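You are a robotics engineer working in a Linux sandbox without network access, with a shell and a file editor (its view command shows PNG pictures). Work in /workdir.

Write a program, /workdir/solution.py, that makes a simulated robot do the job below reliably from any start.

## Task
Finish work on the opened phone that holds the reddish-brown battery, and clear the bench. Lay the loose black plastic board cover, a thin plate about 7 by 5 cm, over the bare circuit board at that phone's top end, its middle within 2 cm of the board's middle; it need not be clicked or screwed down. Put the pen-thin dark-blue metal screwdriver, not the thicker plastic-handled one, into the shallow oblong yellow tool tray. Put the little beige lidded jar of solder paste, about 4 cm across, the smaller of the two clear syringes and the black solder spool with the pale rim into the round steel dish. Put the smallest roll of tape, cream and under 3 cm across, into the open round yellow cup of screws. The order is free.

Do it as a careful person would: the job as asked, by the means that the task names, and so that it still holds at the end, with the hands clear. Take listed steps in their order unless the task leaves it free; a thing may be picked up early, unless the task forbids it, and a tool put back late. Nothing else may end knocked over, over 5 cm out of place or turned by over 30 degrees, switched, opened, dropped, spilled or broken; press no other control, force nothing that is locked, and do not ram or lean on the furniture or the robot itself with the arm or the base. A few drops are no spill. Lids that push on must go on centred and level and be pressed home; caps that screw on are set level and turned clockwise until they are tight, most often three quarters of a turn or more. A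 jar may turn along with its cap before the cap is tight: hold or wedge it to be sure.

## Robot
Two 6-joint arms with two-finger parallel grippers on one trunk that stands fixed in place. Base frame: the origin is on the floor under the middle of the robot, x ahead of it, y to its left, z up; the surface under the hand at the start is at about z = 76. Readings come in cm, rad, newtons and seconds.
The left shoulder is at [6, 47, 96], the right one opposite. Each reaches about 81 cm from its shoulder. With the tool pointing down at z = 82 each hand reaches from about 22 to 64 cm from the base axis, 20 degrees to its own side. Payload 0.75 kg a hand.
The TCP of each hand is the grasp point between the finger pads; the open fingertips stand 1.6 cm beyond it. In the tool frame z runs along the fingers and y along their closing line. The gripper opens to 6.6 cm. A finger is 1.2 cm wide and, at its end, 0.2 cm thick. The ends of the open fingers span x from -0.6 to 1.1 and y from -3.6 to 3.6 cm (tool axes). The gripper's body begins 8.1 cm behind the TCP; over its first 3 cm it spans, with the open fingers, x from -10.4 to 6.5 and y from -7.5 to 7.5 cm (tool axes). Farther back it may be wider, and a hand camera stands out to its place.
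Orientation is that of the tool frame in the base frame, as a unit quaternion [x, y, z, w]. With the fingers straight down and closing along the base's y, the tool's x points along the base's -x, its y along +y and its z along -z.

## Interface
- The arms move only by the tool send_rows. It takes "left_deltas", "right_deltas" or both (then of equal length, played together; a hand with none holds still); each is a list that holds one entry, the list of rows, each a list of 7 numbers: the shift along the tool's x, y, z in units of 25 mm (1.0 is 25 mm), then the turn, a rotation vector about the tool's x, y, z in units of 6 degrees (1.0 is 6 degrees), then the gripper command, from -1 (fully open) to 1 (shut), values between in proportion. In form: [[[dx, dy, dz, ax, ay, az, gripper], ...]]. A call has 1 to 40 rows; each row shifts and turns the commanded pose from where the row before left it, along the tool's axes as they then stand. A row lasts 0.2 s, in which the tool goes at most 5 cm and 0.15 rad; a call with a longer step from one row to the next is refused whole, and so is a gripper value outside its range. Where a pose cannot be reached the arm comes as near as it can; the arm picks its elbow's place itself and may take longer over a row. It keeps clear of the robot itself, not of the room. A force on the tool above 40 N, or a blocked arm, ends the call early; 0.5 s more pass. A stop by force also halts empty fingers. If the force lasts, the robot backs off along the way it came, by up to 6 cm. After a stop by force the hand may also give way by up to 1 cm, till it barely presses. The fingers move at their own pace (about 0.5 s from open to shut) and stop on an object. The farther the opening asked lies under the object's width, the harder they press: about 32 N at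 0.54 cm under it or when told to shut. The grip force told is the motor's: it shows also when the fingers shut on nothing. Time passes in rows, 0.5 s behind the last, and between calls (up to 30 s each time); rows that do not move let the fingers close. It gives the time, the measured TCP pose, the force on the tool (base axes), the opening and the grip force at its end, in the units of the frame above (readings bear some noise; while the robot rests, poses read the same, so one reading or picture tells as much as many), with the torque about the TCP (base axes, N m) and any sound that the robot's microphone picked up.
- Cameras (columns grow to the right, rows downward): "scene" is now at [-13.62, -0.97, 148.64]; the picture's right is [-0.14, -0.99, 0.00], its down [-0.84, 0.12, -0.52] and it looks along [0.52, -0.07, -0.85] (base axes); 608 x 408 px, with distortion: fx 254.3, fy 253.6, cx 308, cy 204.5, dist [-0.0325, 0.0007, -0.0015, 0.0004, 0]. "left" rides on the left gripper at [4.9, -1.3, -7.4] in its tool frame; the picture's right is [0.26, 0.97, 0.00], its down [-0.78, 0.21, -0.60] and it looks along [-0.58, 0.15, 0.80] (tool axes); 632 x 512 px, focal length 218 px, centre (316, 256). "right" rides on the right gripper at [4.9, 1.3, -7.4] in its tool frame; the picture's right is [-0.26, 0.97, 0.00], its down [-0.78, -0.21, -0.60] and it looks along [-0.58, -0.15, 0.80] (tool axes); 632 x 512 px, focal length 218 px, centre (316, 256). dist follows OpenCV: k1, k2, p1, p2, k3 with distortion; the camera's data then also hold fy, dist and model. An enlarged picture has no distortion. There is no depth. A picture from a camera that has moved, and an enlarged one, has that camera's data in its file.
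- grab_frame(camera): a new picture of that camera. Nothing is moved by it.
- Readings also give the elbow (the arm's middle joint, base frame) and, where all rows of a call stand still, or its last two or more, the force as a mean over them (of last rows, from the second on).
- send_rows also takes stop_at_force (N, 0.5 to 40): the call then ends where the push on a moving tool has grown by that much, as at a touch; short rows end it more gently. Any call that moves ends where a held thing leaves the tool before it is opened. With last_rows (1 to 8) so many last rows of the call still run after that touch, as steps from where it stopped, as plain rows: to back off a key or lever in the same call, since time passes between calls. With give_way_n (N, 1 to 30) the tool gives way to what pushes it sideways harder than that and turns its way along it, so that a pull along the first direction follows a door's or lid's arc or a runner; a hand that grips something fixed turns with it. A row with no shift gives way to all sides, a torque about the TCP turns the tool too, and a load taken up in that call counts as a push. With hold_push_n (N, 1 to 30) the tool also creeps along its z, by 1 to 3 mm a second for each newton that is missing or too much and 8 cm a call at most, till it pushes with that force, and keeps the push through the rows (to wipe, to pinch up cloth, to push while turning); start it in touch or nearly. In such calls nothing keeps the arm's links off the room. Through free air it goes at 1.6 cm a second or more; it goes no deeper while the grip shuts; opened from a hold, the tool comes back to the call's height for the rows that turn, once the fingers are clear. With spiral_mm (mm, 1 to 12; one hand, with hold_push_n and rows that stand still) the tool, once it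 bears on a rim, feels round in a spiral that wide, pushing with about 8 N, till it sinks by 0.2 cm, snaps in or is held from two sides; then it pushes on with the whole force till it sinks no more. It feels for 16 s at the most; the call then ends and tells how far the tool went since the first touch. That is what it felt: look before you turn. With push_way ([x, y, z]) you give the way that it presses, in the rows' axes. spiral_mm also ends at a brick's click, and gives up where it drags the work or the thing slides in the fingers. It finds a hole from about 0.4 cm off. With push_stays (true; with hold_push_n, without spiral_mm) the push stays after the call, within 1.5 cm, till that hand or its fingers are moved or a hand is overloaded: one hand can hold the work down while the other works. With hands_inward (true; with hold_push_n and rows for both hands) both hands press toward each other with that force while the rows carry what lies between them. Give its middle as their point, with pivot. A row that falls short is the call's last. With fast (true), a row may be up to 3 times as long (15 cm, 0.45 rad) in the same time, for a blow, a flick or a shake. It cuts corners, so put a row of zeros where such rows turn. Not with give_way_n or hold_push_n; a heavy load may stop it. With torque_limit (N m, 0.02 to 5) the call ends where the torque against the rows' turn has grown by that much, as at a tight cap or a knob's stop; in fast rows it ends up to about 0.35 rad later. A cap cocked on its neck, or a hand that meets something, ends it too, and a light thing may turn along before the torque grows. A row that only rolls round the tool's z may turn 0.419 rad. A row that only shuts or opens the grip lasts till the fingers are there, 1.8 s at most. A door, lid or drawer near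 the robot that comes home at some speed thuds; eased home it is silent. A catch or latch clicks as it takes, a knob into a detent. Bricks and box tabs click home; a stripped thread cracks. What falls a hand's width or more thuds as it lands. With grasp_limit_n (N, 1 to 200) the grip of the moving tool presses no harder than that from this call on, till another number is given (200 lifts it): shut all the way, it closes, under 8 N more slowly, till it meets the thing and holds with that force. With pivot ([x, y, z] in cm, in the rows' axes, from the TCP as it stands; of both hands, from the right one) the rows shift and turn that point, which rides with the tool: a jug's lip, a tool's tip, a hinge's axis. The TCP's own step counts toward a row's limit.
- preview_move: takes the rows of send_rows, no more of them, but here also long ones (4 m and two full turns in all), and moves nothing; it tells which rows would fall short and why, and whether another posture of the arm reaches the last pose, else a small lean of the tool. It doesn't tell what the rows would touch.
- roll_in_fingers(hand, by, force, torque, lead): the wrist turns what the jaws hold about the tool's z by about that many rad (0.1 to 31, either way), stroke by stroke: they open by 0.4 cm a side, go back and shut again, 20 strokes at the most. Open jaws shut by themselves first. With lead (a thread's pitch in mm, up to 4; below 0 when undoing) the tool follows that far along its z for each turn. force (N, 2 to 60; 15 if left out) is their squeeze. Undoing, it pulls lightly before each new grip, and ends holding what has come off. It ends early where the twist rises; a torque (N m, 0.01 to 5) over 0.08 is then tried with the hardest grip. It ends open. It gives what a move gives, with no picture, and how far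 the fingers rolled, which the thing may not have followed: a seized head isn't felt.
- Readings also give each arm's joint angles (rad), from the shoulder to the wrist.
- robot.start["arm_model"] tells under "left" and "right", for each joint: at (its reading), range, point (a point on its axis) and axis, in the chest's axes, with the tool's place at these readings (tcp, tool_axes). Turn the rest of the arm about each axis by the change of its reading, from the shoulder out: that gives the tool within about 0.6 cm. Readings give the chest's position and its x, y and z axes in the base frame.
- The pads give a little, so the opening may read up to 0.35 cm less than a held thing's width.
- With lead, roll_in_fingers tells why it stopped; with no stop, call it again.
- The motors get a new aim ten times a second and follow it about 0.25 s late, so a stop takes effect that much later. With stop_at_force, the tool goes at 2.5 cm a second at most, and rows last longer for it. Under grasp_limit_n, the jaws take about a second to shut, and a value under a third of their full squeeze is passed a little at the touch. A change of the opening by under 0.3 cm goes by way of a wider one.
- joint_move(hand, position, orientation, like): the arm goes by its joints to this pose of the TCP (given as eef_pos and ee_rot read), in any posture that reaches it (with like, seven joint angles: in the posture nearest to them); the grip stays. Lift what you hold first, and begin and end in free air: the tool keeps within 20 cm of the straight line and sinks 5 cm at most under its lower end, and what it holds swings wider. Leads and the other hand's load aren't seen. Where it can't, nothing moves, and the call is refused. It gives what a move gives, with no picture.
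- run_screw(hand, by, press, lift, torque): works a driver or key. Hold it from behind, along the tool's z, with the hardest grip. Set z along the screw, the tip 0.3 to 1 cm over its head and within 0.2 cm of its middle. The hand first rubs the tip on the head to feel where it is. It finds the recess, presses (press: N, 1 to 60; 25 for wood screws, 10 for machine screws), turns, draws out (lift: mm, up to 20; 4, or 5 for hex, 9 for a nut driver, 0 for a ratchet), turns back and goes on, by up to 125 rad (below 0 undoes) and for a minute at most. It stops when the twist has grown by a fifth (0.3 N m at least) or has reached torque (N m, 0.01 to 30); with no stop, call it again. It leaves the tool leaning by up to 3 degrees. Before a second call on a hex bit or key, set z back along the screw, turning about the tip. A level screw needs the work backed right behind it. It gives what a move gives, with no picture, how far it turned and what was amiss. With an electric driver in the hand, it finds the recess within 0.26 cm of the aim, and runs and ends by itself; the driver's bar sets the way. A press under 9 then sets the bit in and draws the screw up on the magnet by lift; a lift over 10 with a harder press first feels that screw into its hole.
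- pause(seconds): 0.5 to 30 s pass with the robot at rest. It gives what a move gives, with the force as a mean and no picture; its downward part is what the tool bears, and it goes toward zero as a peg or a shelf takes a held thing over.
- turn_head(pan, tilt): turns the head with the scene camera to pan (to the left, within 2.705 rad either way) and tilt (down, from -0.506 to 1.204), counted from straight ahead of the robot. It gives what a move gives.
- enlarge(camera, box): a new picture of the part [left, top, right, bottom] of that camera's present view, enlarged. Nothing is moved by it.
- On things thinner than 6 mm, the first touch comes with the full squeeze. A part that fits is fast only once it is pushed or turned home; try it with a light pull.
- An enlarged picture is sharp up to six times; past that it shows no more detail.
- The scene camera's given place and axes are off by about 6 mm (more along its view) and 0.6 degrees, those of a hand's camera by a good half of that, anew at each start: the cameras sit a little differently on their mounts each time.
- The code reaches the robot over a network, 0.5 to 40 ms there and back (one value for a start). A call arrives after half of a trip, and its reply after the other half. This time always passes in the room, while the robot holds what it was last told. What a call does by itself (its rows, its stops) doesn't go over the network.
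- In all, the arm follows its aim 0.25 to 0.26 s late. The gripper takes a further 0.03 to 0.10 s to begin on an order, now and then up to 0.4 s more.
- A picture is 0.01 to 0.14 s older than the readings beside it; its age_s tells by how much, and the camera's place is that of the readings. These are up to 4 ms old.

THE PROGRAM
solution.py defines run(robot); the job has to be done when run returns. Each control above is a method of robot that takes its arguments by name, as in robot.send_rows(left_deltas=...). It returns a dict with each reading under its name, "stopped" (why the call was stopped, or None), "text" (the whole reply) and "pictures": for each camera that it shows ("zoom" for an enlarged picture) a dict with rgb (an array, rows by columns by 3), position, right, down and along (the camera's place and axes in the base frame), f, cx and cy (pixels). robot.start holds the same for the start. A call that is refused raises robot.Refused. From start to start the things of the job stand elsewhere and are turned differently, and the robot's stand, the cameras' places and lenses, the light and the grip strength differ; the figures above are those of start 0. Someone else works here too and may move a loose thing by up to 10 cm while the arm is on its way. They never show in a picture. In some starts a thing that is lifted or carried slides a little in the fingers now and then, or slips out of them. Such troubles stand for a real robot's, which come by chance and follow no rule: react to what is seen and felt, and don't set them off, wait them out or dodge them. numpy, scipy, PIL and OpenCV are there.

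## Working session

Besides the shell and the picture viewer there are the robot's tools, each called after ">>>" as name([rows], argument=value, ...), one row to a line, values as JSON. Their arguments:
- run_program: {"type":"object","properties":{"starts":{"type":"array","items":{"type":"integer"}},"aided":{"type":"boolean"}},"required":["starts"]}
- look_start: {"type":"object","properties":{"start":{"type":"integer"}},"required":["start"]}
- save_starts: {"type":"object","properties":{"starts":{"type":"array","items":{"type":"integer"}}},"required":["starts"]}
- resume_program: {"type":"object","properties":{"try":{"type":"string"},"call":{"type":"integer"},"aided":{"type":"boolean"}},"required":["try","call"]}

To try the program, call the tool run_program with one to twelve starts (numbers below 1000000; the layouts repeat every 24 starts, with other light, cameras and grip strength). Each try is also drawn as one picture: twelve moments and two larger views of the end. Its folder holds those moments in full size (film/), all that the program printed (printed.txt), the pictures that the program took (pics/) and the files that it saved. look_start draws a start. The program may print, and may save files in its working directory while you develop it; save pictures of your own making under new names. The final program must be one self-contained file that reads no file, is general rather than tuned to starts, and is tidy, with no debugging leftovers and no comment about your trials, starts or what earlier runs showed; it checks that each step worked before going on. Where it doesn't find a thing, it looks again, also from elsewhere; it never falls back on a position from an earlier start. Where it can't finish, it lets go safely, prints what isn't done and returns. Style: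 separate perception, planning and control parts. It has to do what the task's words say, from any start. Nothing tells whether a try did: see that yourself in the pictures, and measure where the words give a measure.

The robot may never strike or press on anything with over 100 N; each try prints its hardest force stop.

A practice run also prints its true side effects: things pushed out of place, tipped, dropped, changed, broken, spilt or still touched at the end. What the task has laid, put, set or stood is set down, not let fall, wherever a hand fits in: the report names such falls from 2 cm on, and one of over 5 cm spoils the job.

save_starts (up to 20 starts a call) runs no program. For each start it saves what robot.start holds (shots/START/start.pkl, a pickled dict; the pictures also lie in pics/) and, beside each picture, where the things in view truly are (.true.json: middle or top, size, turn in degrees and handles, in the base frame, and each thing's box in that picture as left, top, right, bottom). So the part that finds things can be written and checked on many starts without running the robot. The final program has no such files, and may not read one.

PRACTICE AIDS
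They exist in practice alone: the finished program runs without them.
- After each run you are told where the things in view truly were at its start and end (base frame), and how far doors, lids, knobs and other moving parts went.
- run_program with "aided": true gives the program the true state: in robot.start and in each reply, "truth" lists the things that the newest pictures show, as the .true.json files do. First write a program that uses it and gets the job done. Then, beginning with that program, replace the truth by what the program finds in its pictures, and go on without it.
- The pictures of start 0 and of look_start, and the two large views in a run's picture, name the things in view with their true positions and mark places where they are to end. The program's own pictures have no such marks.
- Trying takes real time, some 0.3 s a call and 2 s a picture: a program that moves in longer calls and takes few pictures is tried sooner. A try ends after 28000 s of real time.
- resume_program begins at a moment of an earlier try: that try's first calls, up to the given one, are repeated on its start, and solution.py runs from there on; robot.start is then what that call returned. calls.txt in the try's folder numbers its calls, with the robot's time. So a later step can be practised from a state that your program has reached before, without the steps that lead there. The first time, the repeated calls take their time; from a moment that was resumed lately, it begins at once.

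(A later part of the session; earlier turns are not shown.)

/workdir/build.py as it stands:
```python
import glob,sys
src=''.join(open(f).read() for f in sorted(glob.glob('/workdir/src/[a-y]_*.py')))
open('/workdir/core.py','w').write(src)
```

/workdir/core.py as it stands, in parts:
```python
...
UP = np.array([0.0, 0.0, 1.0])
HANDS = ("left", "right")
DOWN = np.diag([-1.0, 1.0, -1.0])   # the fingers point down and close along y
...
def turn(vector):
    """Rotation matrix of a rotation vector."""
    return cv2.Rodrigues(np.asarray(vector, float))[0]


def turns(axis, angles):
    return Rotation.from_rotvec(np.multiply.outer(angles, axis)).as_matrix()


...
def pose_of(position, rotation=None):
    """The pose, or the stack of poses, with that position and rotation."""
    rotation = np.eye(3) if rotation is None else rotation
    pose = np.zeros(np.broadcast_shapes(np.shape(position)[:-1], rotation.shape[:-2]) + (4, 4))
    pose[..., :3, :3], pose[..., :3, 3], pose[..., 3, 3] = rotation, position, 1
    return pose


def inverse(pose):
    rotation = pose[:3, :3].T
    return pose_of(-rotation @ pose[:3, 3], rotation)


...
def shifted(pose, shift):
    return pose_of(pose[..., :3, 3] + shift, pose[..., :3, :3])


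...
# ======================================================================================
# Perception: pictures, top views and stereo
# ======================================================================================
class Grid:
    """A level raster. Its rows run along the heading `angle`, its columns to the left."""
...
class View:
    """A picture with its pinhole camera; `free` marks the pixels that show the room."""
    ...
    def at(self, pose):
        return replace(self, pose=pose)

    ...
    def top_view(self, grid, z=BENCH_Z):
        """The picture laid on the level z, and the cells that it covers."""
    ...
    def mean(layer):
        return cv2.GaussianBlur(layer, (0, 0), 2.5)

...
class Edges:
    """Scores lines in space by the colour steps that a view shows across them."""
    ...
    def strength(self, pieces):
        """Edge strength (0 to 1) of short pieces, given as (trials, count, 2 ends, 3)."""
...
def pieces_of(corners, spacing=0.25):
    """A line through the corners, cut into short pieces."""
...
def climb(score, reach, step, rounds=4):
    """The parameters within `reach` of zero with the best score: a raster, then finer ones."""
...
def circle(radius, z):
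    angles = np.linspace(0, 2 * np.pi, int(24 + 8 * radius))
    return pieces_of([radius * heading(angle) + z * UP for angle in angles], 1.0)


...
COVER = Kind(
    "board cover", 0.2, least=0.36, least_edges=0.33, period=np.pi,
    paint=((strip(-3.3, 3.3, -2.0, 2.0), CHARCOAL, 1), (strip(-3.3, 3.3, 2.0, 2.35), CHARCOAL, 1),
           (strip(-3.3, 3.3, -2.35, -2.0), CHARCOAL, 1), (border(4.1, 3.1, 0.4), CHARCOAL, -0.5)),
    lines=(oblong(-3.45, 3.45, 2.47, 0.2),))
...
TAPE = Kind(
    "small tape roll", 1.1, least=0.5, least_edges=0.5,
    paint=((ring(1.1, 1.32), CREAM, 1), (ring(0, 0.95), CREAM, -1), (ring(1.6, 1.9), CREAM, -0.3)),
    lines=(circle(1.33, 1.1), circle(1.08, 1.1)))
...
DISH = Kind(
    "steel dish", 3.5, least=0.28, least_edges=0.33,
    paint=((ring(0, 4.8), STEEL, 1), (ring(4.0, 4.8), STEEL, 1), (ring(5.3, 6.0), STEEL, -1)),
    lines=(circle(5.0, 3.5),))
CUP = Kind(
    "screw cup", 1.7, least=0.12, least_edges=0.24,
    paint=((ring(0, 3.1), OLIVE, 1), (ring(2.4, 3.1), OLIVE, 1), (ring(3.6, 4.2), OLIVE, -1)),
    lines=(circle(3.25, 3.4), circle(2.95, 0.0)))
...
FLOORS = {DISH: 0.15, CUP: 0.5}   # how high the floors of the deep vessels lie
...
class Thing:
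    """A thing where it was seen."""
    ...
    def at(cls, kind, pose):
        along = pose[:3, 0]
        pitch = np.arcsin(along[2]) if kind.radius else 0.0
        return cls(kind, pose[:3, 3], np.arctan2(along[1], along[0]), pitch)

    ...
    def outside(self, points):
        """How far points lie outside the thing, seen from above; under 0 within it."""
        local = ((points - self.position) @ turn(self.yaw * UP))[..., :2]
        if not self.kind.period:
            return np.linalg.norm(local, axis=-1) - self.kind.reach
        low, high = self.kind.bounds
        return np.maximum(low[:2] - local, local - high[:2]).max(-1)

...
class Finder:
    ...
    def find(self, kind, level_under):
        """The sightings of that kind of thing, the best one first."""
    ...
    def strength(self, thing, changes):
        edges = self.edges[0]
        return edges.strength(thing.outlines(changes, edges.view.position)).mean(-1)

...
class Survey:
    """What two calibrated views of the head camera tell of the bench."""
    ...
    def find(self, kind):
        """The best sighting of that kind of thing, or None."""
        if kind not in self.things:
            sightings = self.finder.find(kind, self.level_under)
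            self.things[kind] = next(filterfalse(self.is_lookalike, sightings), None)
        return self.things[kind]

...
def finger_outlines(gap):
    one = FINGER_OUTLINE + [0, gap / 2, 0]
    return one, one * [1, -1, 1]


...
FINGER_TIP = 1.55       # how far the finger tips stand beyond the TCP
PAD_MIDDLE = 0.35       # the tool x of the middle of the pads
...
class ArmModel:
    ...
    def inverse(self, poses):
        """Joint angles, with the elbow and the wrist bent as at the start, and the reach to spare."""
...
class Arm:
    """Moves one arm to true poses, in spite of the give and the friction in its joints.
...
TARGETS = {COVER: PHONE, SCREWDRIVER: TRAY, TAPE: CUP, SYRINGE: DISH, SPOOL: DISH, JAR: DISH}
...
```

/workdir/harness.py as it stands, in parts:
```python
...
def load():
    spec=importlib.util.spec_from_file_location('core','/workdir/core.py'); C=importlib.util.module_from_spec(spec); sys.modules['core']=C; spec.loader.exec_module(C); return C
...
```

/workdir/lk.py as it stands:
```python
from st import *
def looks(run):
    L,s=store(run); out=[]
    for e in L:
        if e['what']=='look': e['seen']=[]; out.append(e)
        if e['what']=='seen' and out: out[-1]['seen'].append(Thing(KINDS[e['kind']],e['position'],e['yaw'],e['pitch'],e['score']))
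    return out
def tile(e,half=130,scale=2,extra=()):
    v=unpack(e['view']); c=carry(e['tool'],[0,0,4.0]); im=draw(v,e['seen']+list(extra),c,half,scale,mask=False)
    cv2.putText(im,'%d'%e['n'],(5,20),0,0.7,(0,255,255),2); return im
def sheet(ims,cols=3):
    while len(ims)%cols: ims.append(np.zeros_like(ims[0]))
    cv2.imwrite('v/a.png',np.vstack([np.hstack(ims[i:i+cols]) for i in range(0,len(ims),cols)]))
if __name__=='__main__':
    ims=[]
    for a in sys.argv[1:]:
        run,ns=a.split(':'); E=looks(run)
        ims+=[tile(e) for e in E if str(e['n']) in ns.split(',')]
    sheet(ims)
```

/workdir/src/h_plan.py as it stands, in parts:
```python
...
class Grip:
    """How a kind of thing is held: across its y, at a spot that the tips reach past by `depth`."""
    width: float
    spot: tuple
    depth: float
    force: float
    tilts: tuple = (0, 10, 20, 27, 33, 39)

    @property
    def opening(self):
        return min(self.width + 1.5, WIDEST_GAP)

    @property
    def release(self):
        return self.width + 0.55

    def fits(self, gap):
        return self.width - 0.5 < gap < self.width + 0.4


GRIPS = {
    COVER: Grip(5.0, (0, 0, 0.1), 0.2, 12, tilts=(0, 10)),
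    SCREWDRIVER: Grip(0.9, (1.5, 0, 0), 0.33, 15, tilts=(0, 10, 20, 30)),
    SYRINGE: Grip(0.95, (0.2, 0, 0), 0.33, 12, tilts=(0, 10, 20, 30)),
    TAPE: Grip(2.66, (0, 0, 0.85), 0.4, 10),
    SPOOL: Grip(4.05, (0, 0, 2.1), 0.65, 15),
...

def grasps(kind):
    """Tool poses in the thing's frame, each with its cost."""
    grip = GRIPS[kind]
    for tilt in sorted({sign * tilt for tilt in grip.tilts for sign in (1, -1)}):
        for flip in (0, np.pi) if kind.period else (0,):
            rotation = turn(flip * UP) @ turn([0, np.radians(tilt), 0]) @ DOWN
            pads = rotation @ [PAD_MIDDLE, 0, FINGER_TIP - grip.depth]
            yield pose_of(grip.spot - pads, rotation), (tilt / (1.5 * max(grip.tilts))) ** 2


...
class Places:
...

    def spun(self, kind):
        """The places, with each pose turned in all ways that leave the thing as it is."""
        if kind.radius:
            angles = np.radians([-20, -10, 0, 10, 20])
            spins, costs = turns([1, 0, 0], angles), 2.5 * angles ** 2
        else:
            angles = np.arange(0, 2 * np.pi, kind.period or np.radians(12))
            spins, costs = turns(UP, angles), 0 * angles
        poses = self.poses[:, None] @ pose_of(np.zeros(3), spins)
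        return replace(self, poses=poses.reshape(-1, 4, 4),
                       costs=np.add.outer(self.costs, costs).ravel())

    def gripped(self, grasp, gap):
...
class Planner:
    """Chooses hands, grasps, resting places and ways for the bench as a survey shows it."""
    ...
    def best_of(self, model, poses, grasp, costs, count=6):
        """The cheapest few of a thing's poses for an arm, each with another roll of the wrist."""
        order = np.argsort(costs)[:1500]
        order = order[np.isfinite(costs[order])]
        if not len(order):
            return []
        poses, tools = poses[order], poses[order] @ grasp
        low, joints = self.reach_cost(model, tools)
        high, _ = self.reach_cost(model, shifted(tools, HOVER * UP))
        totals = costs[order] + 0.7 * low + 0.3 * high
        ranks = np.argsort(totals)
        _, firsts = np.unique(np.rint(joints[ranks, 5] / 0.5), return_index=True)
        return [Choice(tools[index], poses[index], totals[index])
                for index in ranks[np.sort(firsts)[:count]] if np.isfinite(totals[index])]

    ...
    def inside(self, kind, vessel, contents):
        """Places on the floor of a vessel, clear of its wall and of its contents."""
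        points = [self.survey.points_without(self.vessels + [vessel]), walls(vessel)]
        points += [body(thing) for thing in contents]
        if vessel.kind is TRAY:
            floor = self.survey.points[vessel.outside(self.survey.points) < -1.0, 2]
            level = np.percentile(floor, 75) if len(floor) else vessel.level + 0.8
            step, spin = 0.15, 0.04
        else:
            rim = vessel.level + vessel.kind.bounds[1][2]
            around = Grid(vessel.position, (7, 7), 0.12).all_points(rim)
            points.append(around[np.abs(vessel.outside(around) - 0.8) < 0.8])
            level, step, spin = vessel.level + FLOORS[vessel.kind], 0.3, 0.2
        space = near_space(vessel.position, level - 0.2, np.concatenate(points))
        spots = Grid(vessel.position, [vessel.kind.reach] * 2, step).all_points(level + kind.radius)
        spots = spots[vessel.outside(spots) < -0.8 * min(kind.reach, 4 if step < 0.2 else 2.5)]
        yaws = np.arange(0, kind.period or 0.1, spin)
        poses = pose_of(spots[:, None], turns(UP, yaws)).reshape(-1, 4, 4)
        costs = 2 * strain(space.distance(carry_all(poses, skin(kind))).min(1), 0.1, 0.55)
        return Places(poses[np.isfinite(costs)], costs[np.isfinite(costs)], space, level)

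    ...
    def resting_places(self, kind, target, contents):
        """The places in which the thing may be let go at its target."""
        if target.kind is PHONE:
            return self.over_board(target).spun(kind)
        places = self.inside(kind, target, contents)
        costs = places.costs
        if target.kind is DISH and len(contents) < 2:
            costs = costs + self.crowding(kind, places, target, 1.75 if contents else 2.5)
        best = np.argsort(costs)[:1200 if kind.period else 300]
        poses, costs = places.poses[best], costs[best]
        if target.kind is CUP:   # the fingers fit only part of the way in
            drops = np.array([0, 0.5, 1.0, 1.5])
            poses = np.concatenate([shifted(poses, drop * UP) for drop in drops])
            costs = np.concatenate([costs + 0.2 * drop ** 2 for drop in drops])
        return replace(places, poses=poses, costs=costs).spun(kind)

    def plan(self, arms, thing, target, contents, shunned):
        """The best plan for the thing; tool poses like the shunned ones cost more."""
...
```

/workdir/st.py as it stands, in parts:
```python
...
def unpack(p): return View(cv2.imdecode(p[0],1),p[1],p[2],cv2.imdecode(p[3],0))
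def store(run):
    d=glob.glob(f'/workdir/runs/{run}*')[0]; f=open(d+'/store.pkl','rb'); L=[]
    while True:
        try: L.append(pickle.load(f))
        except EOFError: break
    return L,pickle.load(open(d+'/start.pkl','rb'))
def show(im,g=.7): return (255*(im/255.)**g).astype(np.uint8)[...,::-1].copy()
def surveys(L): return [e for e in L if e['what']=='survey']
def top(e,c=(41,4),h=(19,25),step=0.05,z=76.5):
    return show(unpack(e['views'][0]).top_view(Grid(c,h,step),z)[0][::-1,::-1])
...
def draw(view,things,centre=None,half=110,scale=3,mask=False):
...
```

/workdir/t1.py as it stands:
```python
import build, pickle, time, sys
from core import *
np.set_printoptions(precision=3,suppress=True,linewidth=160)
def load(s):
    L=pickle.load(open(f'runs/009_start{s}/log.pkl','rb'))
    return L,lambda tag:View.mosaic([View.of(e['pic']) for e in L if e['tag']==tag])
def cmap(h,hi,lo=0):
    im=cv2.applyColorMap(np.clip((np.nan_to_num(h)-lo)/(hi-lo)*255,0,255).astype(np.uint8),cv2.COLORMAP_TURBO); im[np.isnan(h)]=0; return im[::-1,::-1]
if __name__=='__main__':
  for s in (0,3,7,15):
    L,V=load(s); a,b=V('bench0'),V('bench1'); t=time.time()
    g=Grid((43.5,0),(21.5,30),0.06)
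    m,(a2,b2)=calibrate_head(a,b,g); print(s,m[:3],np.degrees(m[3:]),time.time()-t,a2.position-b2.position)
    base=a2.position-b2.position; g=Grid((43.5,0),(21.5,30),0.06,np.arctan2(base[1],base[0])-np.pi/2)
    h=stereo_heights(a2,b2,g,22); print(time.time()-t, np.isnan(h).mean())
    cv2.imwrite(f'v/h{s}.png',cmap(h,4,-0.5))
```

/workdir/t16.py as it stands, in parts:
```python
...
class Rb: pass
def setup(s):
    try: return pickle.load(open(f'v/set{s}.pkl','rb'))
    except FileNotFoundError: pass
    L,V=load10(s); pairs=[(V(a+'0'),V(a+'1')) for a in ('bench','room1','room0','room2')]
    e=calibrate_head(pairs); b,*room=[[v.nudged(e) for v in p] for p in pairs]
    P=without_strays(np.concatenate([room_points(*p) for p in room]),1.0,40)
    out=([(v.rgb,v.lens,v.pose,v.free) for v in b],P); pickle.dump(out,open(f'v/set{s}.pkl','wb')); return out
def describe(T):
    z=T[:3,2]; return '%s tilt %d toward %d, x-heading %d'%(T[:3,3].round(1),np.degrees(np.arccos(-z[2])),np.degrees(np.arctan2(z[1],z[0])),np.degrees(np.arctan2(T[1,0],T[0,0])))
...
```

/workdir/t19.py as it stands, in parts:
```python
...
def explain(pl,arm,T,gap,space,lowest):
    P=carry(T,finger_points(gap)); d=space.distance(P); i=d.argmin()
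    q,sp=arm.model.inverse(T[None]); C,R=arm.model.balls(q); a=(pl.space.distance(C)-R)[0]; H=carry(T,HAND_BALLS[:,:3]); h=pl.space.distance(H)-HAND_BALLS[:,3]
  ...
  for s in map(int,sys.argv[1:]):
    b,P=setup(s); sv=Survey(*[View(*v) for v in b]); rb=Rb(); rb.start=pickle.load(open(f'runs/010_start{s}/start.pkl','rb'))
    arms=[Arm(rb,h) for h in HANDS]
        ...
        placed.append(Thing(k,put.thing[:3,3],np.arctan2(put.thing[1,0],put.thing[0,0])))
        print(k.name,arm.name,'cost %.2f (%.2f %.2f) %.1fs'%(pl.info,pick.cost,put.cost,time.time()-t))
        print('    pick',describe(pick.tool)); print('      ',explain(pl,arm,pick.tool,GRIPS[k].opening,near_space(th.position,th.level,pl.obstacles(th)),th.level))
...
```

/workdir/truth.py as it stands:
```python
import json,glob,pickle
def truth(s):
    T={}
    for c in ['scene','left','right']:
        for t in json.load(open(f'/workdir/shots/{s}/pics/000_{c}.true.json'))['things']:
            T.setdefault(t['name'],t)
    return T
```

```bash
cd /workdir; python3 - <<'E'
p='src/h_plan.py'; s=open(p).read()
def rep(a,b,n=1):
    global s
    assert s.count(a)==n,(a,s.count(a)); s=s.replace(a,b)
rep('''    tilts: tuple = (0, 10, 20, 27, 33, 39)
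''','''    tilts: tuple = (0, 10, 20, 27, 33, 39)   # of the hand as it grips, in degrees
    leans: tuple = (0,)                      # of the thing as it is let go
''')
rep("TAPE: Grip(2.66, (0, 0, 0.85), 0.4, 10),","TAPE: Grip(2.66, (0, 0, 0.85), 0.4, 10, tilts=(0, 15, 27, 39), leans=(0, 6, 12, 18, 24)),")
rep('''    for tilt in sorted({sign * tilt for tilt in grip.tilts for sign in (1, -1)}):
        for flip in (0, np.pi) if kind.period else (0,):
            rotation = turn(flip * UP) @ turn([0, np.radians(tilt), 0]) @ DOWN
            pads = rotation @ [PAD_MIDDLE, 0, FINGER_TIP - grip.depth]
            yield pose_of(grip.spot - pads, rotation), (tilt / (1.5 * max(grip.tilts))) ** 2
''','''    for tilt in both_ways(grip.tilts):
        for flip in (0, np.pi) if kind.period else (0,):
            rotation = turn(flip * UP) @ turn([0, tilt, 0]) @ DOWN
            pads = rotation @ [PAD_MIDDLE, 0, FINGER_TIP - grip.depth]
            yield pose_of(grip.spot - pads, rotation), (tilt / np.radians(1.5 * max(grip.tilts))) ** 2
''')
rep('''def grasps(kind):''','''def both_ways(degrees):
    return np.radians(np.union1d(degrees, np.negative(degrees)))


def grasps(kind):''')
rep('''    def spun(self, kind):
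        """The places, with each pose turned in all ways that leave the thing as it is."""
        if kind.radius:
            angles = np.radians([-20, -10, 0, 10, 20])
            spins, costs = turns([1, 0, 0], angles), 2.5 * angles ** 2
        else:
            angles = np.arange(0, 2 * np.pi, kind.period or np.radians(12))
            spins, costs = turns(UP, angles), 0 * angles
        poses = self.poses[:, None] @ pose_of(np.zeros(3), spins)
        return replace(self, poses=poses.reshape(-1, 4, 4),
                       costs=np.add.outer(self.costs, costs).ravel())
''','''    def varied(self, changes, costs):
        """The places, with each pose changed in each of the ways, given in its own frame."""
        return replace(self, poses=(self.poses[:, None] @ changes).reshape(-1, 4, 4),
                       costs=np.add.outer(self.costs, costs).ravel())

    def spun(self, kind):
        """The places, with each pose turned in all ways that leave the thing as it is."""
        if kind.radius:
            angles = both_ways([0, 10, 20])
            return self.varied(pose_of(np.zeros(3), turns([1, 0, 0], angles)), 2.5 * angles ** 2)
        angles = np.arange(0, 2 * np.pi, kind.period or np.radians(12))
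        return self.varied(pose_of(np.zeros(3), turns(UP, angles)), 0 * angles)

    def lifted(self, kind):
        """The places, with the thing also a little over the floor, and leaning."""
        drops, leans = np.array([0, 0.5, 1.0, 1.4, 1.8, 2.3]), both_ways(GRIPS[kind].leans)
        drops, leans = np.transpose([(drop, lean) for drop, lean in product(drops, leans)
                                     if drop >= kind.reach * abs(np.sin(lean))])
        return self.varied(pose_of(np.outer(drops, UP), turns([0, 1, 0], leans)),
                           0.2 * drops ** 2 + (drops > 2) + 1.5 * leans ** 2)
''')
rep("level, step, spin = vessel.level + FLOORS[vessel.kind], 0.3, 0.2","level, step, spin = vessel.level + FLOORS[vessel.kind], 0.3 if vessel.kind is DISH else 0.5, 0.2")
rep('''        poses, costs = places.poses[best], costs[best]
        if target.kind is CUP:   # the fingers fit only part of the way in
            drops = np.array([0, 0.5, 1.0, 1.5])
            poses = np.concatenate([shifted(poses, drop * UP) for drop in drops])
            costs = np.concatenate([costs + 0.2 * drop ** 2 for drop in drops])
        return replace(places, poses=poses, costs=costs).spun(kind)
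''','''        places = replace(places, poses=places.poses[best], costs=costs[best]).spun(kind)
        # The fingers fit only part of the way into the cup.
        return places.lifted(kind) if target.kind is CUP else places
''')
rep("order = np.argsort(costs)[:1500]","order = np.argsort(costs)[:6000]")
open(p,'w').write(s)
E
python3 build.py; cat > t30.py <<'E'
from t16 import *
from t19 import explain
names=sys.argv[1].split(',')
for s in map(int,sys.argv[2:]):
    b,P=setup(s); sv=Survey(*[View(*v) for v in b]); rb=Rb(); rb.start=pickle.load(open(f'runs/010_start{s}/start.pkl','rb'))
    arms=[Arm(rb,h) for h in HANDS]; pl=Planner(sv,P); print('start',s); placed=[]
    for k,d in TARGETS.items():
        if not any(n in k.name for n in names): continue
        th,tg=sv.find(k),sv.find(d); con=[o for o in placed if tg.outside(o.position)<0]
        for use in ([arms[:1],arms[1:]] if k in (TAPE,COVER) else [arms]):
            t=time.time()
            try: p=pl.plan(use,th,tg,con,[])
            except Trouble as e: print(use[0].name,e); continue
            placed.append(Thing.at(k,p.put.thing))
            print(k.name,p.arm.name,'(%.2f %.2f) %.1fs'%(p.pick.cost,p.put.cost,time.time()-t),'pick',describe(p.pick.tool),'put',describe(p.put.tool),(inverse(tg.pose)@p.put.thing)[:3,3].round(1))
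            E=pl.resting_places(k,tg,con); print('      ',len(E.poses),explain(pl,p.arm,p.put.tool,GRIPS[k].release,E.space,E.level))
E
(python3 t30.py tape 8 2 > v/o1.txt &  python3 t30.py tape 23 27 > v/o2.txt; wait); cat v/o1.txt v/o2.txt
```

```text
start 8
small tape roll left (0.34 3.74) 6.4s pick [36.2 -4.6 78. ] tilt 26 toward -24, x-heading 156 put [40.9 18.6 80.2] tilt 45 toward 36, x-heading -144 [0.5 0.5 2.3]
       27720 finger 0.22 at [38.  19.7 79.7] low 1.90 | arm 1.1 #8 hand 3.4 #5 play 0.57 spare 17.0 q [ 1.    0.66  1.73 -0.94  1.06  2.24]
right no hand can bring the small tape roll to the screw cup
start 2
small tape roll left (0.33 2.23) 6.8s pick [36.2  0.4 78. ] tilt 26 toward -24, x-heading 156 put [41.3 23.6 80.2] tilt 39 toward 48, x-heading -132 [0.5 0.5 2.3]
       27720 finger 0.42 at [42.2 21.1 79.6] low 1.94 | arm 1.6 #8 hand 3.0 #5 play 0.63 spare 18.3 q [ 0.88  0.59  1.79 -0.8   1.05  2.24]
right no hand can bring the small tape roll to the screw cup
start 23
small tape roll left (0.68 3.64) 6.9s pick [35.9 -4.4 78. ] tilt 38 toward -24, x-heading 156 put [40.8 18.8 80.6] tilt 51 toward 36, x-heading -144 [0.5 0.5 2.8]
       27720 finger 0.40 at [38.5 20.1 79.7] low 2.41 | arm 1.6 #8 hand 2.9 #5 play 0.54 spare 17.0 q [ 1.03  0.68  1.73 -1.02  1.13  2.32]
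right no hand can bring the small tape roll to the screw cup
start 27
small tape roll left (1.10 4.56) 6.1s pick [35.5 -9.3 77.7] tilt 26 toward -23, x-heading -23 put [39.9 13.7 80.3] tilt 39 toward 0, x-heading 0 [0.  0.  2.8]
       27720 finger 0.48 at [39.5 11.5 79.7] low 2.51 | arm 0.9 #5 hand 1.5 #0 play 0.37 spare 21.1 q [ 1.    0.53  1.92 -1.15  0.62 -1.19]
small tape roll right (0.13 2.80) 7.0s pick [36.3 -9.6 78.1] tilt 15 toward 12, x-heading -168 put [41.  13.6 80.2] tilt 38 toward 48, x-heading -132 [0.5 0.5 2.3]
       27720 finger 0.37 at [42.  11.1 79.5] low 1.89 | arm 14.2 #18 hand 2.2 #8 play 0.14 spare 2.8 q [ 1.09  1.08  0.81 -0.28  0.61  0.43]
```

```bash
cd /workdir; cat > t31.py <<'E'
from st import *
for run in sys.argv[1:]:
    L,s=store(run)
    for e in L:
        if e['what']=='look' and 'small tape roll' in e['truth'] and e['truth']['small tape roll']['centre'][1]>8: print(run,e['n'],{k:v for k,v in e['truth']['small tape roll'].items() if k in('centre','tilt','size')},e['truth'].get('screw cup',{}).get('centre'))
E
python3 t31.py 013_start0 013_start1 013_start2 013_start3; python3 - <<'E'
from st import *
from lk import looks
L,s=store('013_start0')
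e=[e for e in L if e['what']=='look' and e['n']>165][:2]
cv2.imwrite('v/a.png',np.hstack([show(unpack(x['view']).rgb) for x in e]))
E
```

```text
013_start0 166 {'centre': [42.0, 24.3, 82.2], 'size': [2.7, 2.7, 1.1], 'tilt': 0} [41.2, 23.7, 77.7]
013_start0 171 {'centre': [42.0, 24.2, 77.1], 'size': [2.7, 2.7, 1.1], 'tilt': 6} [41.2, 23.7, 77.7]
013_start0 187 {'centre': [42.0, 24.2, 77.1], 'size': [2.7, 2.7, 1.1], 'tilt': 6} [41.2, 23.7, 77.7]
013_start0 189 {'centre': [42.0, 24.2, 77.1], 'size': [2.7, 2.7, 1.1], 'tilt': 6} [41.2, 23.7, 77.7]
013_start0 198 {'centre': [42.0, 24.2, 77.1], 'size': [2.7, 2.7, 1.1], 'tilt': 6} [41.2, 23.7, 77.7]
013_start0 214 {'centre': [42.0, 24.2, 77.1], 'size': [2.7, 2.7, 1.1], 'tilt': 6} [41.2, 23.7, 77.7]
013_start0 216 {'centre': [42.0, 24.2, 77.1], 'size': [2.7, 2.7, 1.1], 'tilt': 6} [41.2, 23.7, 77.7]
013_start0 224 {'centre': [42.0, 24.2, 77.1], 'size': [2.7, 2.7, 1.1], 'tilt': 6} [41.2, 23.7, 77.7]
013_start0 228 {'centre': [42.0, 24.2, 77.1], 'size': [2.7, 2.7, 1.1], 'tilt': 6} [41.2, 23.7, 77.7]
013_start0 244 {'centre': [42.0, 24.2, 77.1], 'size': [2.7, 2.7, 1.1], 'tilt': 6} [41.2, 23.7, 77.7]
013_start0 246 {'centre': [42.0, 24.2, 77.1], 'size': [2.7, 2.7, 1.1], 'tilt': 6} [41.2, 23.7, 77.7]
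013_start0 251 {'centre': [42.0, 24.2, 77.1], 'size': [2.7, 2.7, 1.1], 'tilt': 6} [41.2, 23.7, 77.7]
013_start0 257 {'centre': [42.0, 24.2, 77.1], 'size': [2.7, 2.7, 1.1], 'tilt': 6} [41.2, 23.7, 77.7]
013_start0 273 {'centre': [42.0, 24.2, 77.1], 'size': [2.7, 2.7, 1.1], 'tilt': 6} [41.2, 23.7, 77.7]
013_start0 275 {'centre': [42.0, 24.2, 77.1], 'size': [2.7, 2.7, 1.1], 'tilt': 6} [41.2, 23.7, 77.7]
013_start0 279 {'centre': [42.0, 24.2, 77.1], 'size': [2.7, 2.7, 1.1], 'tilt': 6} [41.2, 23.7, 77.7]
013_start0 283 {'centre': [42.0, 24.2, 77.1], 'size': [2.7, 2.7, 1.1], 'tilt': 6} [41.2, 23.7, 77.7]
013_start1 177 {'centre': [40.9, 23.3, 76.9], 'size': [2.7, 2.7, 1.1], 'tilt': 0} [41.2, 23.7, 77.7]
013_start1 193 {'centre': [40.9, 23.3, 76.9], 'size': [2.7, 2.7, 1.1], 'tilt': 0} [41.2, 23.7, 77.7]
013_start1 195 {'centre': [40.9, 23.3, 76.9], 'size': [2.7, 2.7, 1.1], 'tilt': 0} [41.2, 23.7, 77.7]
013_start1 199 {'centre': [40.9, 23.3, 76.9], 'size': [2.7, 2.7, 1.1], 'tilt': 0} [41.2, 23.7, 77.7]
013_start1 203 {'centre': [40.9, 23.3, 76.9], 'size': [2.7, 2.7, 1.1], 'tilt': 0} [41.2, 23.7, 77.7]
013_start1 219 {'centre': [40.9, 23.3, 76.9], 'size': [2.7, 2.7, 1.1], 'tilt': 0} [41.2, 23.7, 77.7]
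013_start1 221 {'centre': [40.9, 23.3, 76.9], 'size': [2.7, 2.7, 1.1], 'tilt': 0} [41.2, 23.7, 77.7]
013_start1 225 {'centre': [40.9, 23.3, 76.9], 'size': [2.7, 2.7, 1.1], 'tilt': 0} [41.2, 23.7, 77.7]
013_start1 231 {'centre': [40.9, 23.3, 76.9], 'size': [2.7, 2.7, 1.1], 'tilt': 0} [41.2, 23.7, 77.7]
013_start1 247 {'centre': [40.9, 23.3, 76.9], 'size': [2.7, 2.7, 1.1], 'tilt': 0} [41.2, 23.7, 77.7]
013_start1 249 {'centre': [40.9, 23.3, 76.9], 'size': [2.7, 2.7, 1.1], 'tilt': 0} [41.2, 23.7, 77.7]
013_start1 253 {'centre': [40.9, 23.3, 76.9], 'size': [2.7, 2.7, 1.1], 'tilt': 0} [41.2, 23.7, 77.7]
013_start1 259 {'centre': [40.9, 23.3, 76.9], 'size': [2.7, 2.7, 1.1], 'tilt': 0} [41.2, 23.7, 77.7]
013_start2 160 {'centre': [40.6, 23.3, 81.8], 'size': [2.7, 2.7, 1.1], 'tilt': 1} [41.2, 23.7, 77.7]
013_start2 194 {'centre': [40.7, 23.1, 81.9], 'size': [2.7, 2.7, 1.1], 'tilt': 1} [41.2, 23.7, 77.7]
013_start2 241 {'centre': [40.6, 23.3, 81.8], 'size': [2.7, 2.7, 1.1], 'tilt': 0} [41.2, 23.7, 77.7]
013_start2 275 {'centre': [41.2, 23.5, 82.0], 'size': [2.7, 2.7, 1.1], 'tilt': 1} [41.2, 23.7, 77.7]
013_start2 282 {'centre': [41.8, 23.3, 77.1], 'size': [2.7, 2.7, 1.1], 'tilt': 6} [41.2, 23.7, 77.7]
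013_start2 298 {'centre': [41.8, 23.3, 77.1], 'size': [2.7, 2.7, 1.1], 'tilt': 6} [41.2, 23.7, 77.7]
013_start2 300 {'centre': [41.8, 23.3, 77.1], 'size': [2.7, 2.7, 1.1], 'tilt': 6} [41.2, 23.7, 77.7]
013_start2 305 {'centre': [41.8, 23.3, 77.1], 'size': [2.7, 2.7, 1.1], 'tilt': 6} [41.2, 23.7, 77.7]
013_start2 310 {'centre': [41.8, 23.3, 77.1], 'size': [2.7, 2.7, 1.1], 'tilt': 6} [41.2, 23.7, 77.7]
013_start2 326 {'centre': [41.8, 23.3, 77.1], 'size': [2.7, 2.7, 1.1], 'tilt': 6} [41.2, 23.7, 77.7]
013_start2 328 {'centre': [41.8, 23.3, 77.1], 'size': [2.7, 2.7, 1.1], 'tilt': 6} [41.2, 23.7, 77.7]
013_start2 332 {'centre': [41.8, 23.3, 77.1], 'size': [2.7, 2.7, 1.1], 'tilt': 6} [41.2, 23.7, 77.7]
013_start2 337 {'centre': [41.8, 23.3, 77.1], 'size': [2.7, 2.7, 1.1], 'tilt': 6} [41.2, 23.7, 77.7]
013_start2 353 {'centre': [41.8, 23.3, 77.1], 'size': [2.7, 2.7, 1.1], 'tilt': 6} [41.2, 23.7, 77.7]
013_start2 355 {'centre': [41.8, 23.3, 77.1], 'size': [2.7, 2.7, 1.1], 'tilt': 6} [41.2, 23.7, 77.7]
013_start2 362 {'centre': [41.8, 23.3, 77.1], 'size': [2.7, 2.7, 1.1], 'tilt': 6} [41.2, 23.7, 77.7]
013_start2 367 {'centre': [41.8, 23.3, 77.1], 'size': [2.7, 2.7, 1.1], 'tilt': 6} [41.2, 23.7, 77.7]
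013_start3 123 {'centre': [41.0, 14.0, 81.1], 'size': [2.7, 2.7, 1.1], 'tilt': 0} [41.2, 13.7, 77.7]
013_start3 128 {'centre': [41.1, 14.1, 77.1], 'size': [2.7, 2.7, 1.1], 'tilt': 6} [41.1, 13.7, 77.7]
013_start3 144 {'centre': [41.1, 14.1, 77.1], 'size': [2.7, 2.7, 1.1], 'tilt': 6} [41.1, 13.7, 77.7]
013_start3 146 {'centre': [41.1, 14.1, 77.1], 'size': [2.7, 2.7, 1.1], 'tilt': 6} [41.1, 13.7, 77.7]
013_start3 150 {'centre': [41.1, 14.1, 77.1], 'size': [2.7, 2.7, 1.1], 'tilt': 6} [41.1, 13.7, 77.7]
013_start3 155 {'centre': [41.1, 14.1, 77.1], 'size': [2.7, 2.7, 1.1], 'tilt': 6} [41.1, 13.7, 77.7]
013_start3 171 {'centre': [41.1, 14.1, 77.1], 'size': [2.7, 2.7, 1.1], 'tilt': 6} [41.1, 13.7, 77.7]
013_start3 173 {'centre': [41.1, 14.1, 77.1], 'size': [2.7, 2.7, 1.1], 'tilt': 6} [41.1, 13.7, 77.7]
013_start3 179 {'centre': [41.1, 14.1, 77.1], 'size': [2.7, 2.7, 1.1], 'tilt': 6} [41.1, 13.7, 77.7]
013_start3 185 {'centre': [41.1, 14.1, 77.1], 'size': [2.7, 2.7, 1.1], 'tilt': 6} [41.1, 13.7, 77.7]
013_start3 201 {'centre': [41.1, 14.1, 77.1], 'size': [2.7, 2.7, 1.1], 'tilt': 6} [41.1, 13.7, 77.7]
013_start3 203 {'centre': [41.1, 14.1, 77.1], 'size': [2.7, 2.7, 1.1], 'tilt': 6} [41.1, 13.7, 77.7]
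013_start3 207 {'centre': [41.1, 14.1, 77.1], 'size': [2.7, 2.7, 1.1], 'tilt': 6} [41.1, 13.7, 77.7]
013_start3 212 {'centre': [41.1, 14.1, 77.1], 'size': [2.7, 2.7, 1.1], 'tilt': 6} [41.1, 13.7, 77.7]
```

View /workdir/v/a.png

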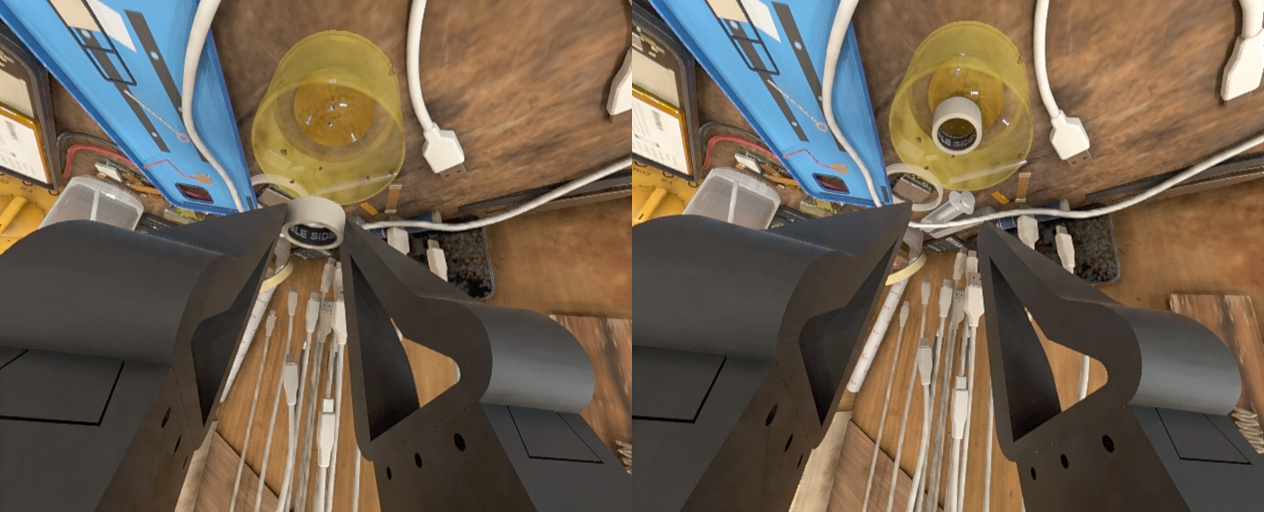

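```bash
cd /workdir; cat > t31.py <<'E'
from st import *
for run in sys.argv[1:]:
    L,s=store(run); last={}
    for e in L:
        if e['what']=='look':
            T=e['truth']
            if 'steel dish' in T:
                d=np.array(T['steel dish']['centre']); row={}
                for n in ('small syringe','solder spool','solder paste jar'):
                    if n in T and np.linalg.norm((T[n]['centre']-d)[:2])<5: row[n[6:]]=((T[n]['centre']-d*[1,1,0]-[0,0,76]).round(1).tolist(),T[n].get('tilt'),T[n].get('yaw'))
                row['dish']=d[:2].tolist()
                if row!=last: print(run[-1],e['n'],row)
                last=row
    print({n:T[n]['size'] for n in T if n in('steel dish','small syringe','solder spool','solder paste jar')})
E
python3 t31.py 013_start0 013_start1 013_start2 013_start3; python3 - <<'E'
from st import *
ims=[]
for r in range(4):
    L,s=store(f'013_start{r}'); S=surveys(L)[-1]; d=[e['truth']['steel dish']['centre'] for e in L if e['what']=='look' and 'steel dish' in e['truth']][-1]
    ims.append(top(S,d[:2],(7,7),0.04,78))
cv2.imwrite('v/a.png',np.hstack(ims))
E
```

```text
0 37 {'dish': [27.8, -6.1]}
0 224 {'syringe': ([2.1, -0.3, 5.7], 26, -21.0), 'dish': [27.8, -6.1]}
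0 228 {'syringe': ([2.3, -0.1, 0.8], 0, -19.0), 'dish': [27.8, -6.1]}
0 251 {'syringe': ([2.3, -0.1, 0.8], 0, -19.0), ' spool': ([-0.6, 2.3, 6.0], 0, -31.0), 'dish': [27.8, -6.1]}
0 257 {'syringe': ([2.3, -0.2, 0.8], 0, -20.0), ' spool': ([-0.9, 1.9, 1.9], 0, -32.0), 'dish': [27.9, -5.7]}
0 279 {'syringe': ([2.3, -0.2, 0.8], 0, -20.0), ' spool': ([-0.9, 1.9, 1.9], 0, -32.0), ' paste jar': ([-2.0, -1.7, 6.3], 0, -102.0), 'dish': [27.9, -5.7]}
0 283 {'syringe': ([2.3, -0.2, 0.8], 0, -20.0), ' spool': ([-0.9, 1.9, 1.9], 0, -32.0), ' paste jar': ([-1.9, -1.8, 1.8], 0, -102.0), 'dish': [27.9, -5.7]}
{'solder paste jar': [3.1, 3.1, 2.9], 'steel dish': [10.0, 10.0, 3.5], 'solder spool': [5.1, 5.0, 2.9], 'small syringe': [1.7, 5.6, 0.9]}
1 37 {'dish': [28.0, -8.9]}
1 199 {'syringe': ([1.6, -1.9, 5.7], 47, -68.0), 'dish': [28.0, -8.9]}
1 203 {'syringe': ([1.4, -1.9, 0.9], 45, -63.0), 'dish': [28.1, -8.9]}
1 225 {'syringe': ([1.4, -1.9, 0.9], 45, -63.0), ' spool': ([-2.6, -0.2, 6.2], 1, 16.0), 'dish': [28.1, -8.9]}
1 231 {'syringe': ([1.4, -1.9, 0.9], 45, -64.0), ' spool': ([-2.0, 0.2, 1.9], 0, 16.0), 'dish': [27.4, -9.2]}
1 253 {'syringe': ([1.4, -1.9, 0.9], 45, -64.0), ' spool': ([-2.0, 0.2, 1.9], 0, 16.0), ' paste jar': ([2.3, 1.3, 6.1], 0, -139.0), 'dish': [27.4, -9.2]}
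1 259 {'syringe': ([1.4, -1.9, 0.9], 45, -64.0), ' spool': ([-2.1, 0.2, 1.9], 0, 17.0), ' paste jar': ([2.3, 1.0, 1.8], 0, -138.0), 'dish': [27.6, -9.1]}
{'solder paste jar': [3.1, 3.1, 2.9], 'steel dish': [10.0, 10.0, 3.5], 'small syringe': [1.7, 5.6, 0.9], 'solder spool': [5.1, 5.0, 2.9]}
2 37 {'dish': [27.8, -5.7]}
2 305 {'syringe': ([-0.5, 2.4, 5.4], 10, -56.0), 'dish': [27.8, -5.7]}
2 310 {'syringe': ([-0.5, 2.2, 0.8], 0, -56.0), 'dish': [27.9, -5.6]}
2 332 {'syringe': ([-0.5, 2.2, 0.8], 0, -56.0), ' spool': ([2.4, 1.0, 6.1], 0, -140.0), 'dish': [27.9, -5.6]}
2 337 {'syringe': ([-0.5, 2.2, 0.8], 0, -56.0), ' spool': ([1.9, 0.5, 1.9], 0, -140.0), 'dish': [28.4, -5.1]}
2 362 {'syringe': ([-0.5, 2.2, 0.8], 0, -56.0), ' spool': ([1.9, 0.5, 1.9], 0, -140.0), ' paste jar': ([-1.3, -1.7, 6.2], 0, -102.0), 'dish': [28.4, -5.1]}
2 367 {'syringe': ([-0.5, 2.2, 0.8], 0, -56.0), ' spool': ([1.9, 0.5, 1.9], 0, -139.0), ' paste jar': ([-1.4, -2.0, 1.9], 2, -101.0), 'dish': [28.4, -5.1]}
{'solder paste jar': [3.1, 3.1, 2.9], 'steel dish': [10.0, 10.0, 3.5], 'small syringe': [1.7, 5.6, 0.9], 'solder spool': [5.1, 5.0, 2.9]}
3 37 {'dish': [27.2, -15.4]}
3 150 {'syringe': ([1.5, -1.8, 5.7], 10, -67.0), 'dish': [27.2, -15.4]}
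3 155 {'syringe': ([1.4, -2.0, 0.8], 0, -67.0), 'dish': [27.2, -15.2]}
3 179 {'syringe': ([1.4, -2.0, 0.8], 0, -67.0), ' spool': ([-2.3, -0.3, 5.8], 0, 17.0), 'dish': [27.2, -15.2]}
3 185 {'syringe': ([1.4, -1.9, 0.8], 0, -65.0), ' spool': ([-1.8, 0.2, 1.9], 0, 16.0), 'dish': [26.5, -15.6]}
3 207 {'syringe': ([1.4, -1.9, 0.8], 0, -65.0), ' spool': ([-1.8, 0.2, 1.9], 0, 16.0), ' paste jar': ([2.4, 1.4, 6.2], 0, -126.0), 'dish': [26.5, -15.6]}
3 212 {'syringe': ([1.4, -1.9, 0.8], 0, -64.0), ' spool': ([-1.9, 0.2, 1.9], 0, 17.0), ' paste jar': ([2.2, 1.2, 1.8], 0, -126.0), 'dish': [26.7, -15.5]}
{'solder paste jar': [3.1, 3.1, 2.9], 'steel dish': [10.0, 10.0, 3.5], 'small syringe': [1.7, 5.6, 0.9], 'solder spool': [5.1, 5.0, 2.9]}
```

View /workdir/v/a.png

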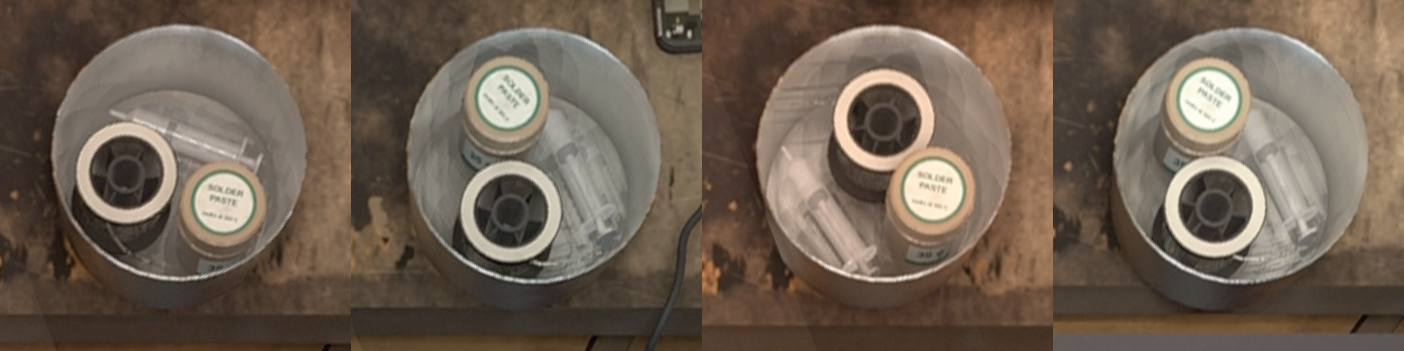

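```bash
cd /workdir; python3 - <<'E'
from st import *
ims=[]
for r,n in ((0,228),(1,203),(0,246),(2,328)):
    L,s=store(f'013_start{r}'); e=[e for e in L if e['what']=='look' and e['n']==n][0]; v=unpack(e['view'])
    seen=[x for x in L if x['what']=='seen' and x['n']<=n and x['kind']==('steel dish' if len(ims)<2 else 'solder spool')][-1]; c=seen['position']
    if len(ims)<2:
        g=Grid(c,(6,6),0.027); im=show(v.top_view(g,76.2)[0]); o=np.array(im.shape[:2])//2
        for rad in (4.0,4.5):
            for a in np.arange(0,6.28,0.2): cv2.circle(im,tuple(np.rint(o+rad/0.027*np.array([np.cos(a),np.sin(a)])).astype(int).tolist()),1,(0,255,0),-1)
        ims.append(im)
    else: ims.append(cv2.resize(draw(v,[],c+1.2*UP,half=85,scale=3),im.shape[:2]))
cv2.imwrite('v/a.png',np.hstack(ims))
E
```

```text
(no output)
```

View /workdir/v/a.png

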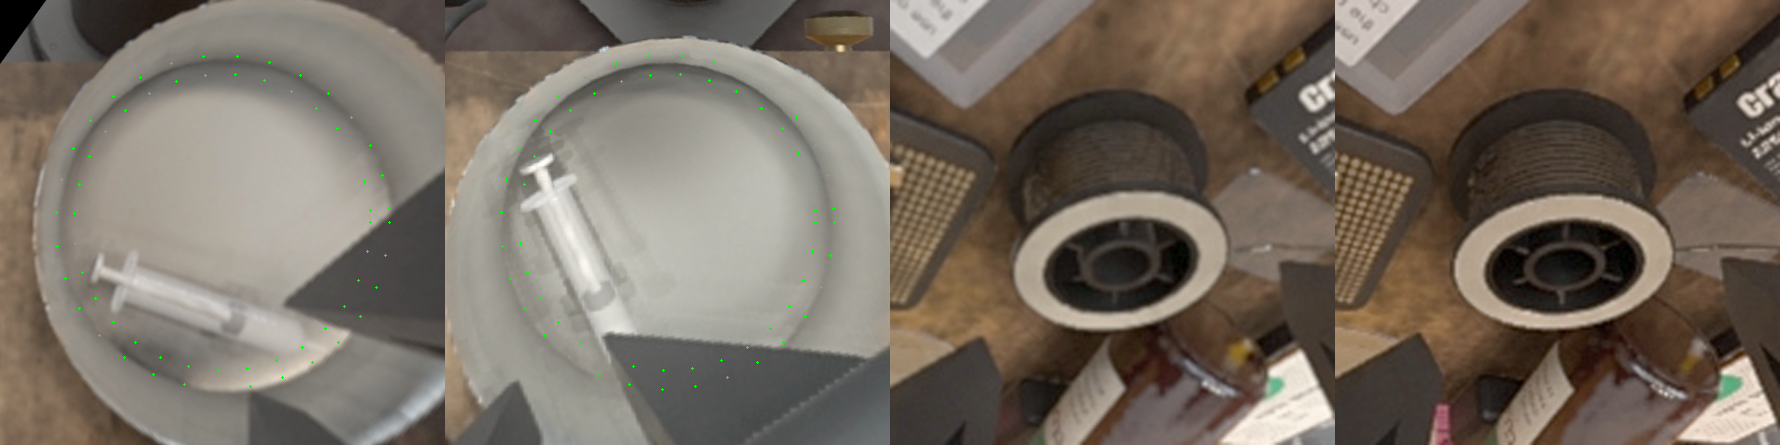

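```bash
cd /workdir; cat > t32.py <<'E'
from st import *
class Rb: pass
def cal(views,gaps):
    E=[Edges(v) for v in views]; PP=[np.concatenate([pieces_of(o,0.08) for o in finger_outlines(g)]) for g in gaps]
    return climb(lambda tr: sum(e.strength(p+tr[:,None,None]).mean(-1) for e,p in zip(E,PP))/len(E),reach=[0.9,0.9,1.0],step=[0.09,0.09,0.125])
for run in sys.argv[1:]:
    L,s=store(run); rb=Rb(); rb.start=s
    for hand in HANDS:
        arm=Arm(rb,hand); v0=View.of(s['pictures'][hand]); gm=inverse(arm.read_pose)@v0.pose
        E=[e for e in L if e['what']=='look' and e['hand']==hand and e['hold'] is None]
        pick={}
        for e in E: pick.setdefault(round(e['gap']*2),e)
        E=list(pick.values())
        V=[v0.at(gm)]+[replace(unpack(e['view']),pose=gm,free=v0.free) for e in E]; G=[arm.gap]+[e['gap'] for e in E]
        print(run,hand,'all',*cal(V,G))
        print('    ',' | '.join('%.1f %s %.2f'%(g,*(lambda r:(r[0].round(2),r[1]))(cal([v],[g]))) for v,g in list(zip(V,G))[:5]))
E
(python3 t32.py 013_start0 013_start1 > v/o1.txt &  python3 t32.py 013_start2 013_start3 > v/o2.txt; wait); cat v/o1.txt v/o2.txt
```

```text
013_start0 left all [ 0.09  -0.09  -0.078] 0.5229655
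     6.6 [ 0.09 -0.09 -0.09] 0.59 | 6.6 [ 0.1  -0.09 -0.06] 0.48 | 5.6 [ 0.07 -0.08 -0.05] 0.63 | 4.2 [ 0.09 -0.09 -0.11] 0.56 | 3.2 [ 0.1  -0.09 -0.14] 0.53
013_start0 right all [-0.214  0.191  0.547] 0.5155015
     6.6 [-0.25  0.2   0.67] 0.47 | 2.4 [-0.24  0.19  0.64] 0.46 | 1.4 [ 0.01  0.26 -0.02] 0.47 | 5.5 [-0.22  0.19  0.59] 0.75 | 4.6 [-0.2   0.18  0.61] 0.46
013_start1 left all [ 0.304 -0.225 -0.203] 0.5035153
     6.6 [-0.08 -0.43  0.75] 0.45 | 6.6 [ 0.29 -0.22 -0.11] 0.47 | 5.6 [ 0.28 -0.21 -0.16] 0.59 | 4.2 [ 0.32 -0.21 -0.23] 0.52 | 3.2 [ 0.2  -0.2   0.09] 0.46
013_start1 right all [-0.281 -0.101  0.641] 0.5559816
     6.6 [-0.3  -0.1   0.69] 0.57 | 2.4 [-0.26 -0.09  0.59] 0.48 | 1.5 [-0.27 -0.09  0.58] 0.52 | 5.5 [-0.28 -0.1   0.61] 0.77 | 4.6 [-0.29 -0.1   0.73] 0.60
013_start2 left all [ 0.135 -0.315  0.016] 0.4947908
     6.6 [ 0.15 -0.32  0.  ] 0.53 | 6.6 [ 0.14 -0.3   0.02] 0.52 | 5.6 [ 0.14 -0.32  0.02] 0.62 | 4.2 [ 0.11 -0.3   0.14] 0.43 | 3.2 [ 0.14 -0.3   0.03] 0.47
013_start2 right all [-0.18  -0.529  0.219] 0.5688325
     6.6 [-0.18 -0.53  0.23] 0.55 | 2.4 [-0.21 -0.53  0.3 ] 0.43 | 1.5 [-0.21 -0.54  0.22] 0.46 | 5.5 [-0.19 -0.54  0.27] 0.81 | 4.6 [-0.18 -0.55  0.23] 0.60
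013_start3 left all [ 0.36  -0.461 -0.094] 0.5723538
     6.6 [ 0.36 -0.46 -0.09] 0.57
013_start3 right all [0.101 0.383 0.172] 0.5941326
     6.6 [0.09 0.38 0.2 ] 0.52 | 6.6 [0.12 0.37 0.11] 0.58 | 5.6 [0.14 0.38 0.06] 0.65 | 2.4 [0.06 0.36 0.28] 0.52 | 1.5 [0.08 0.37 0.2 ] 0.61
```

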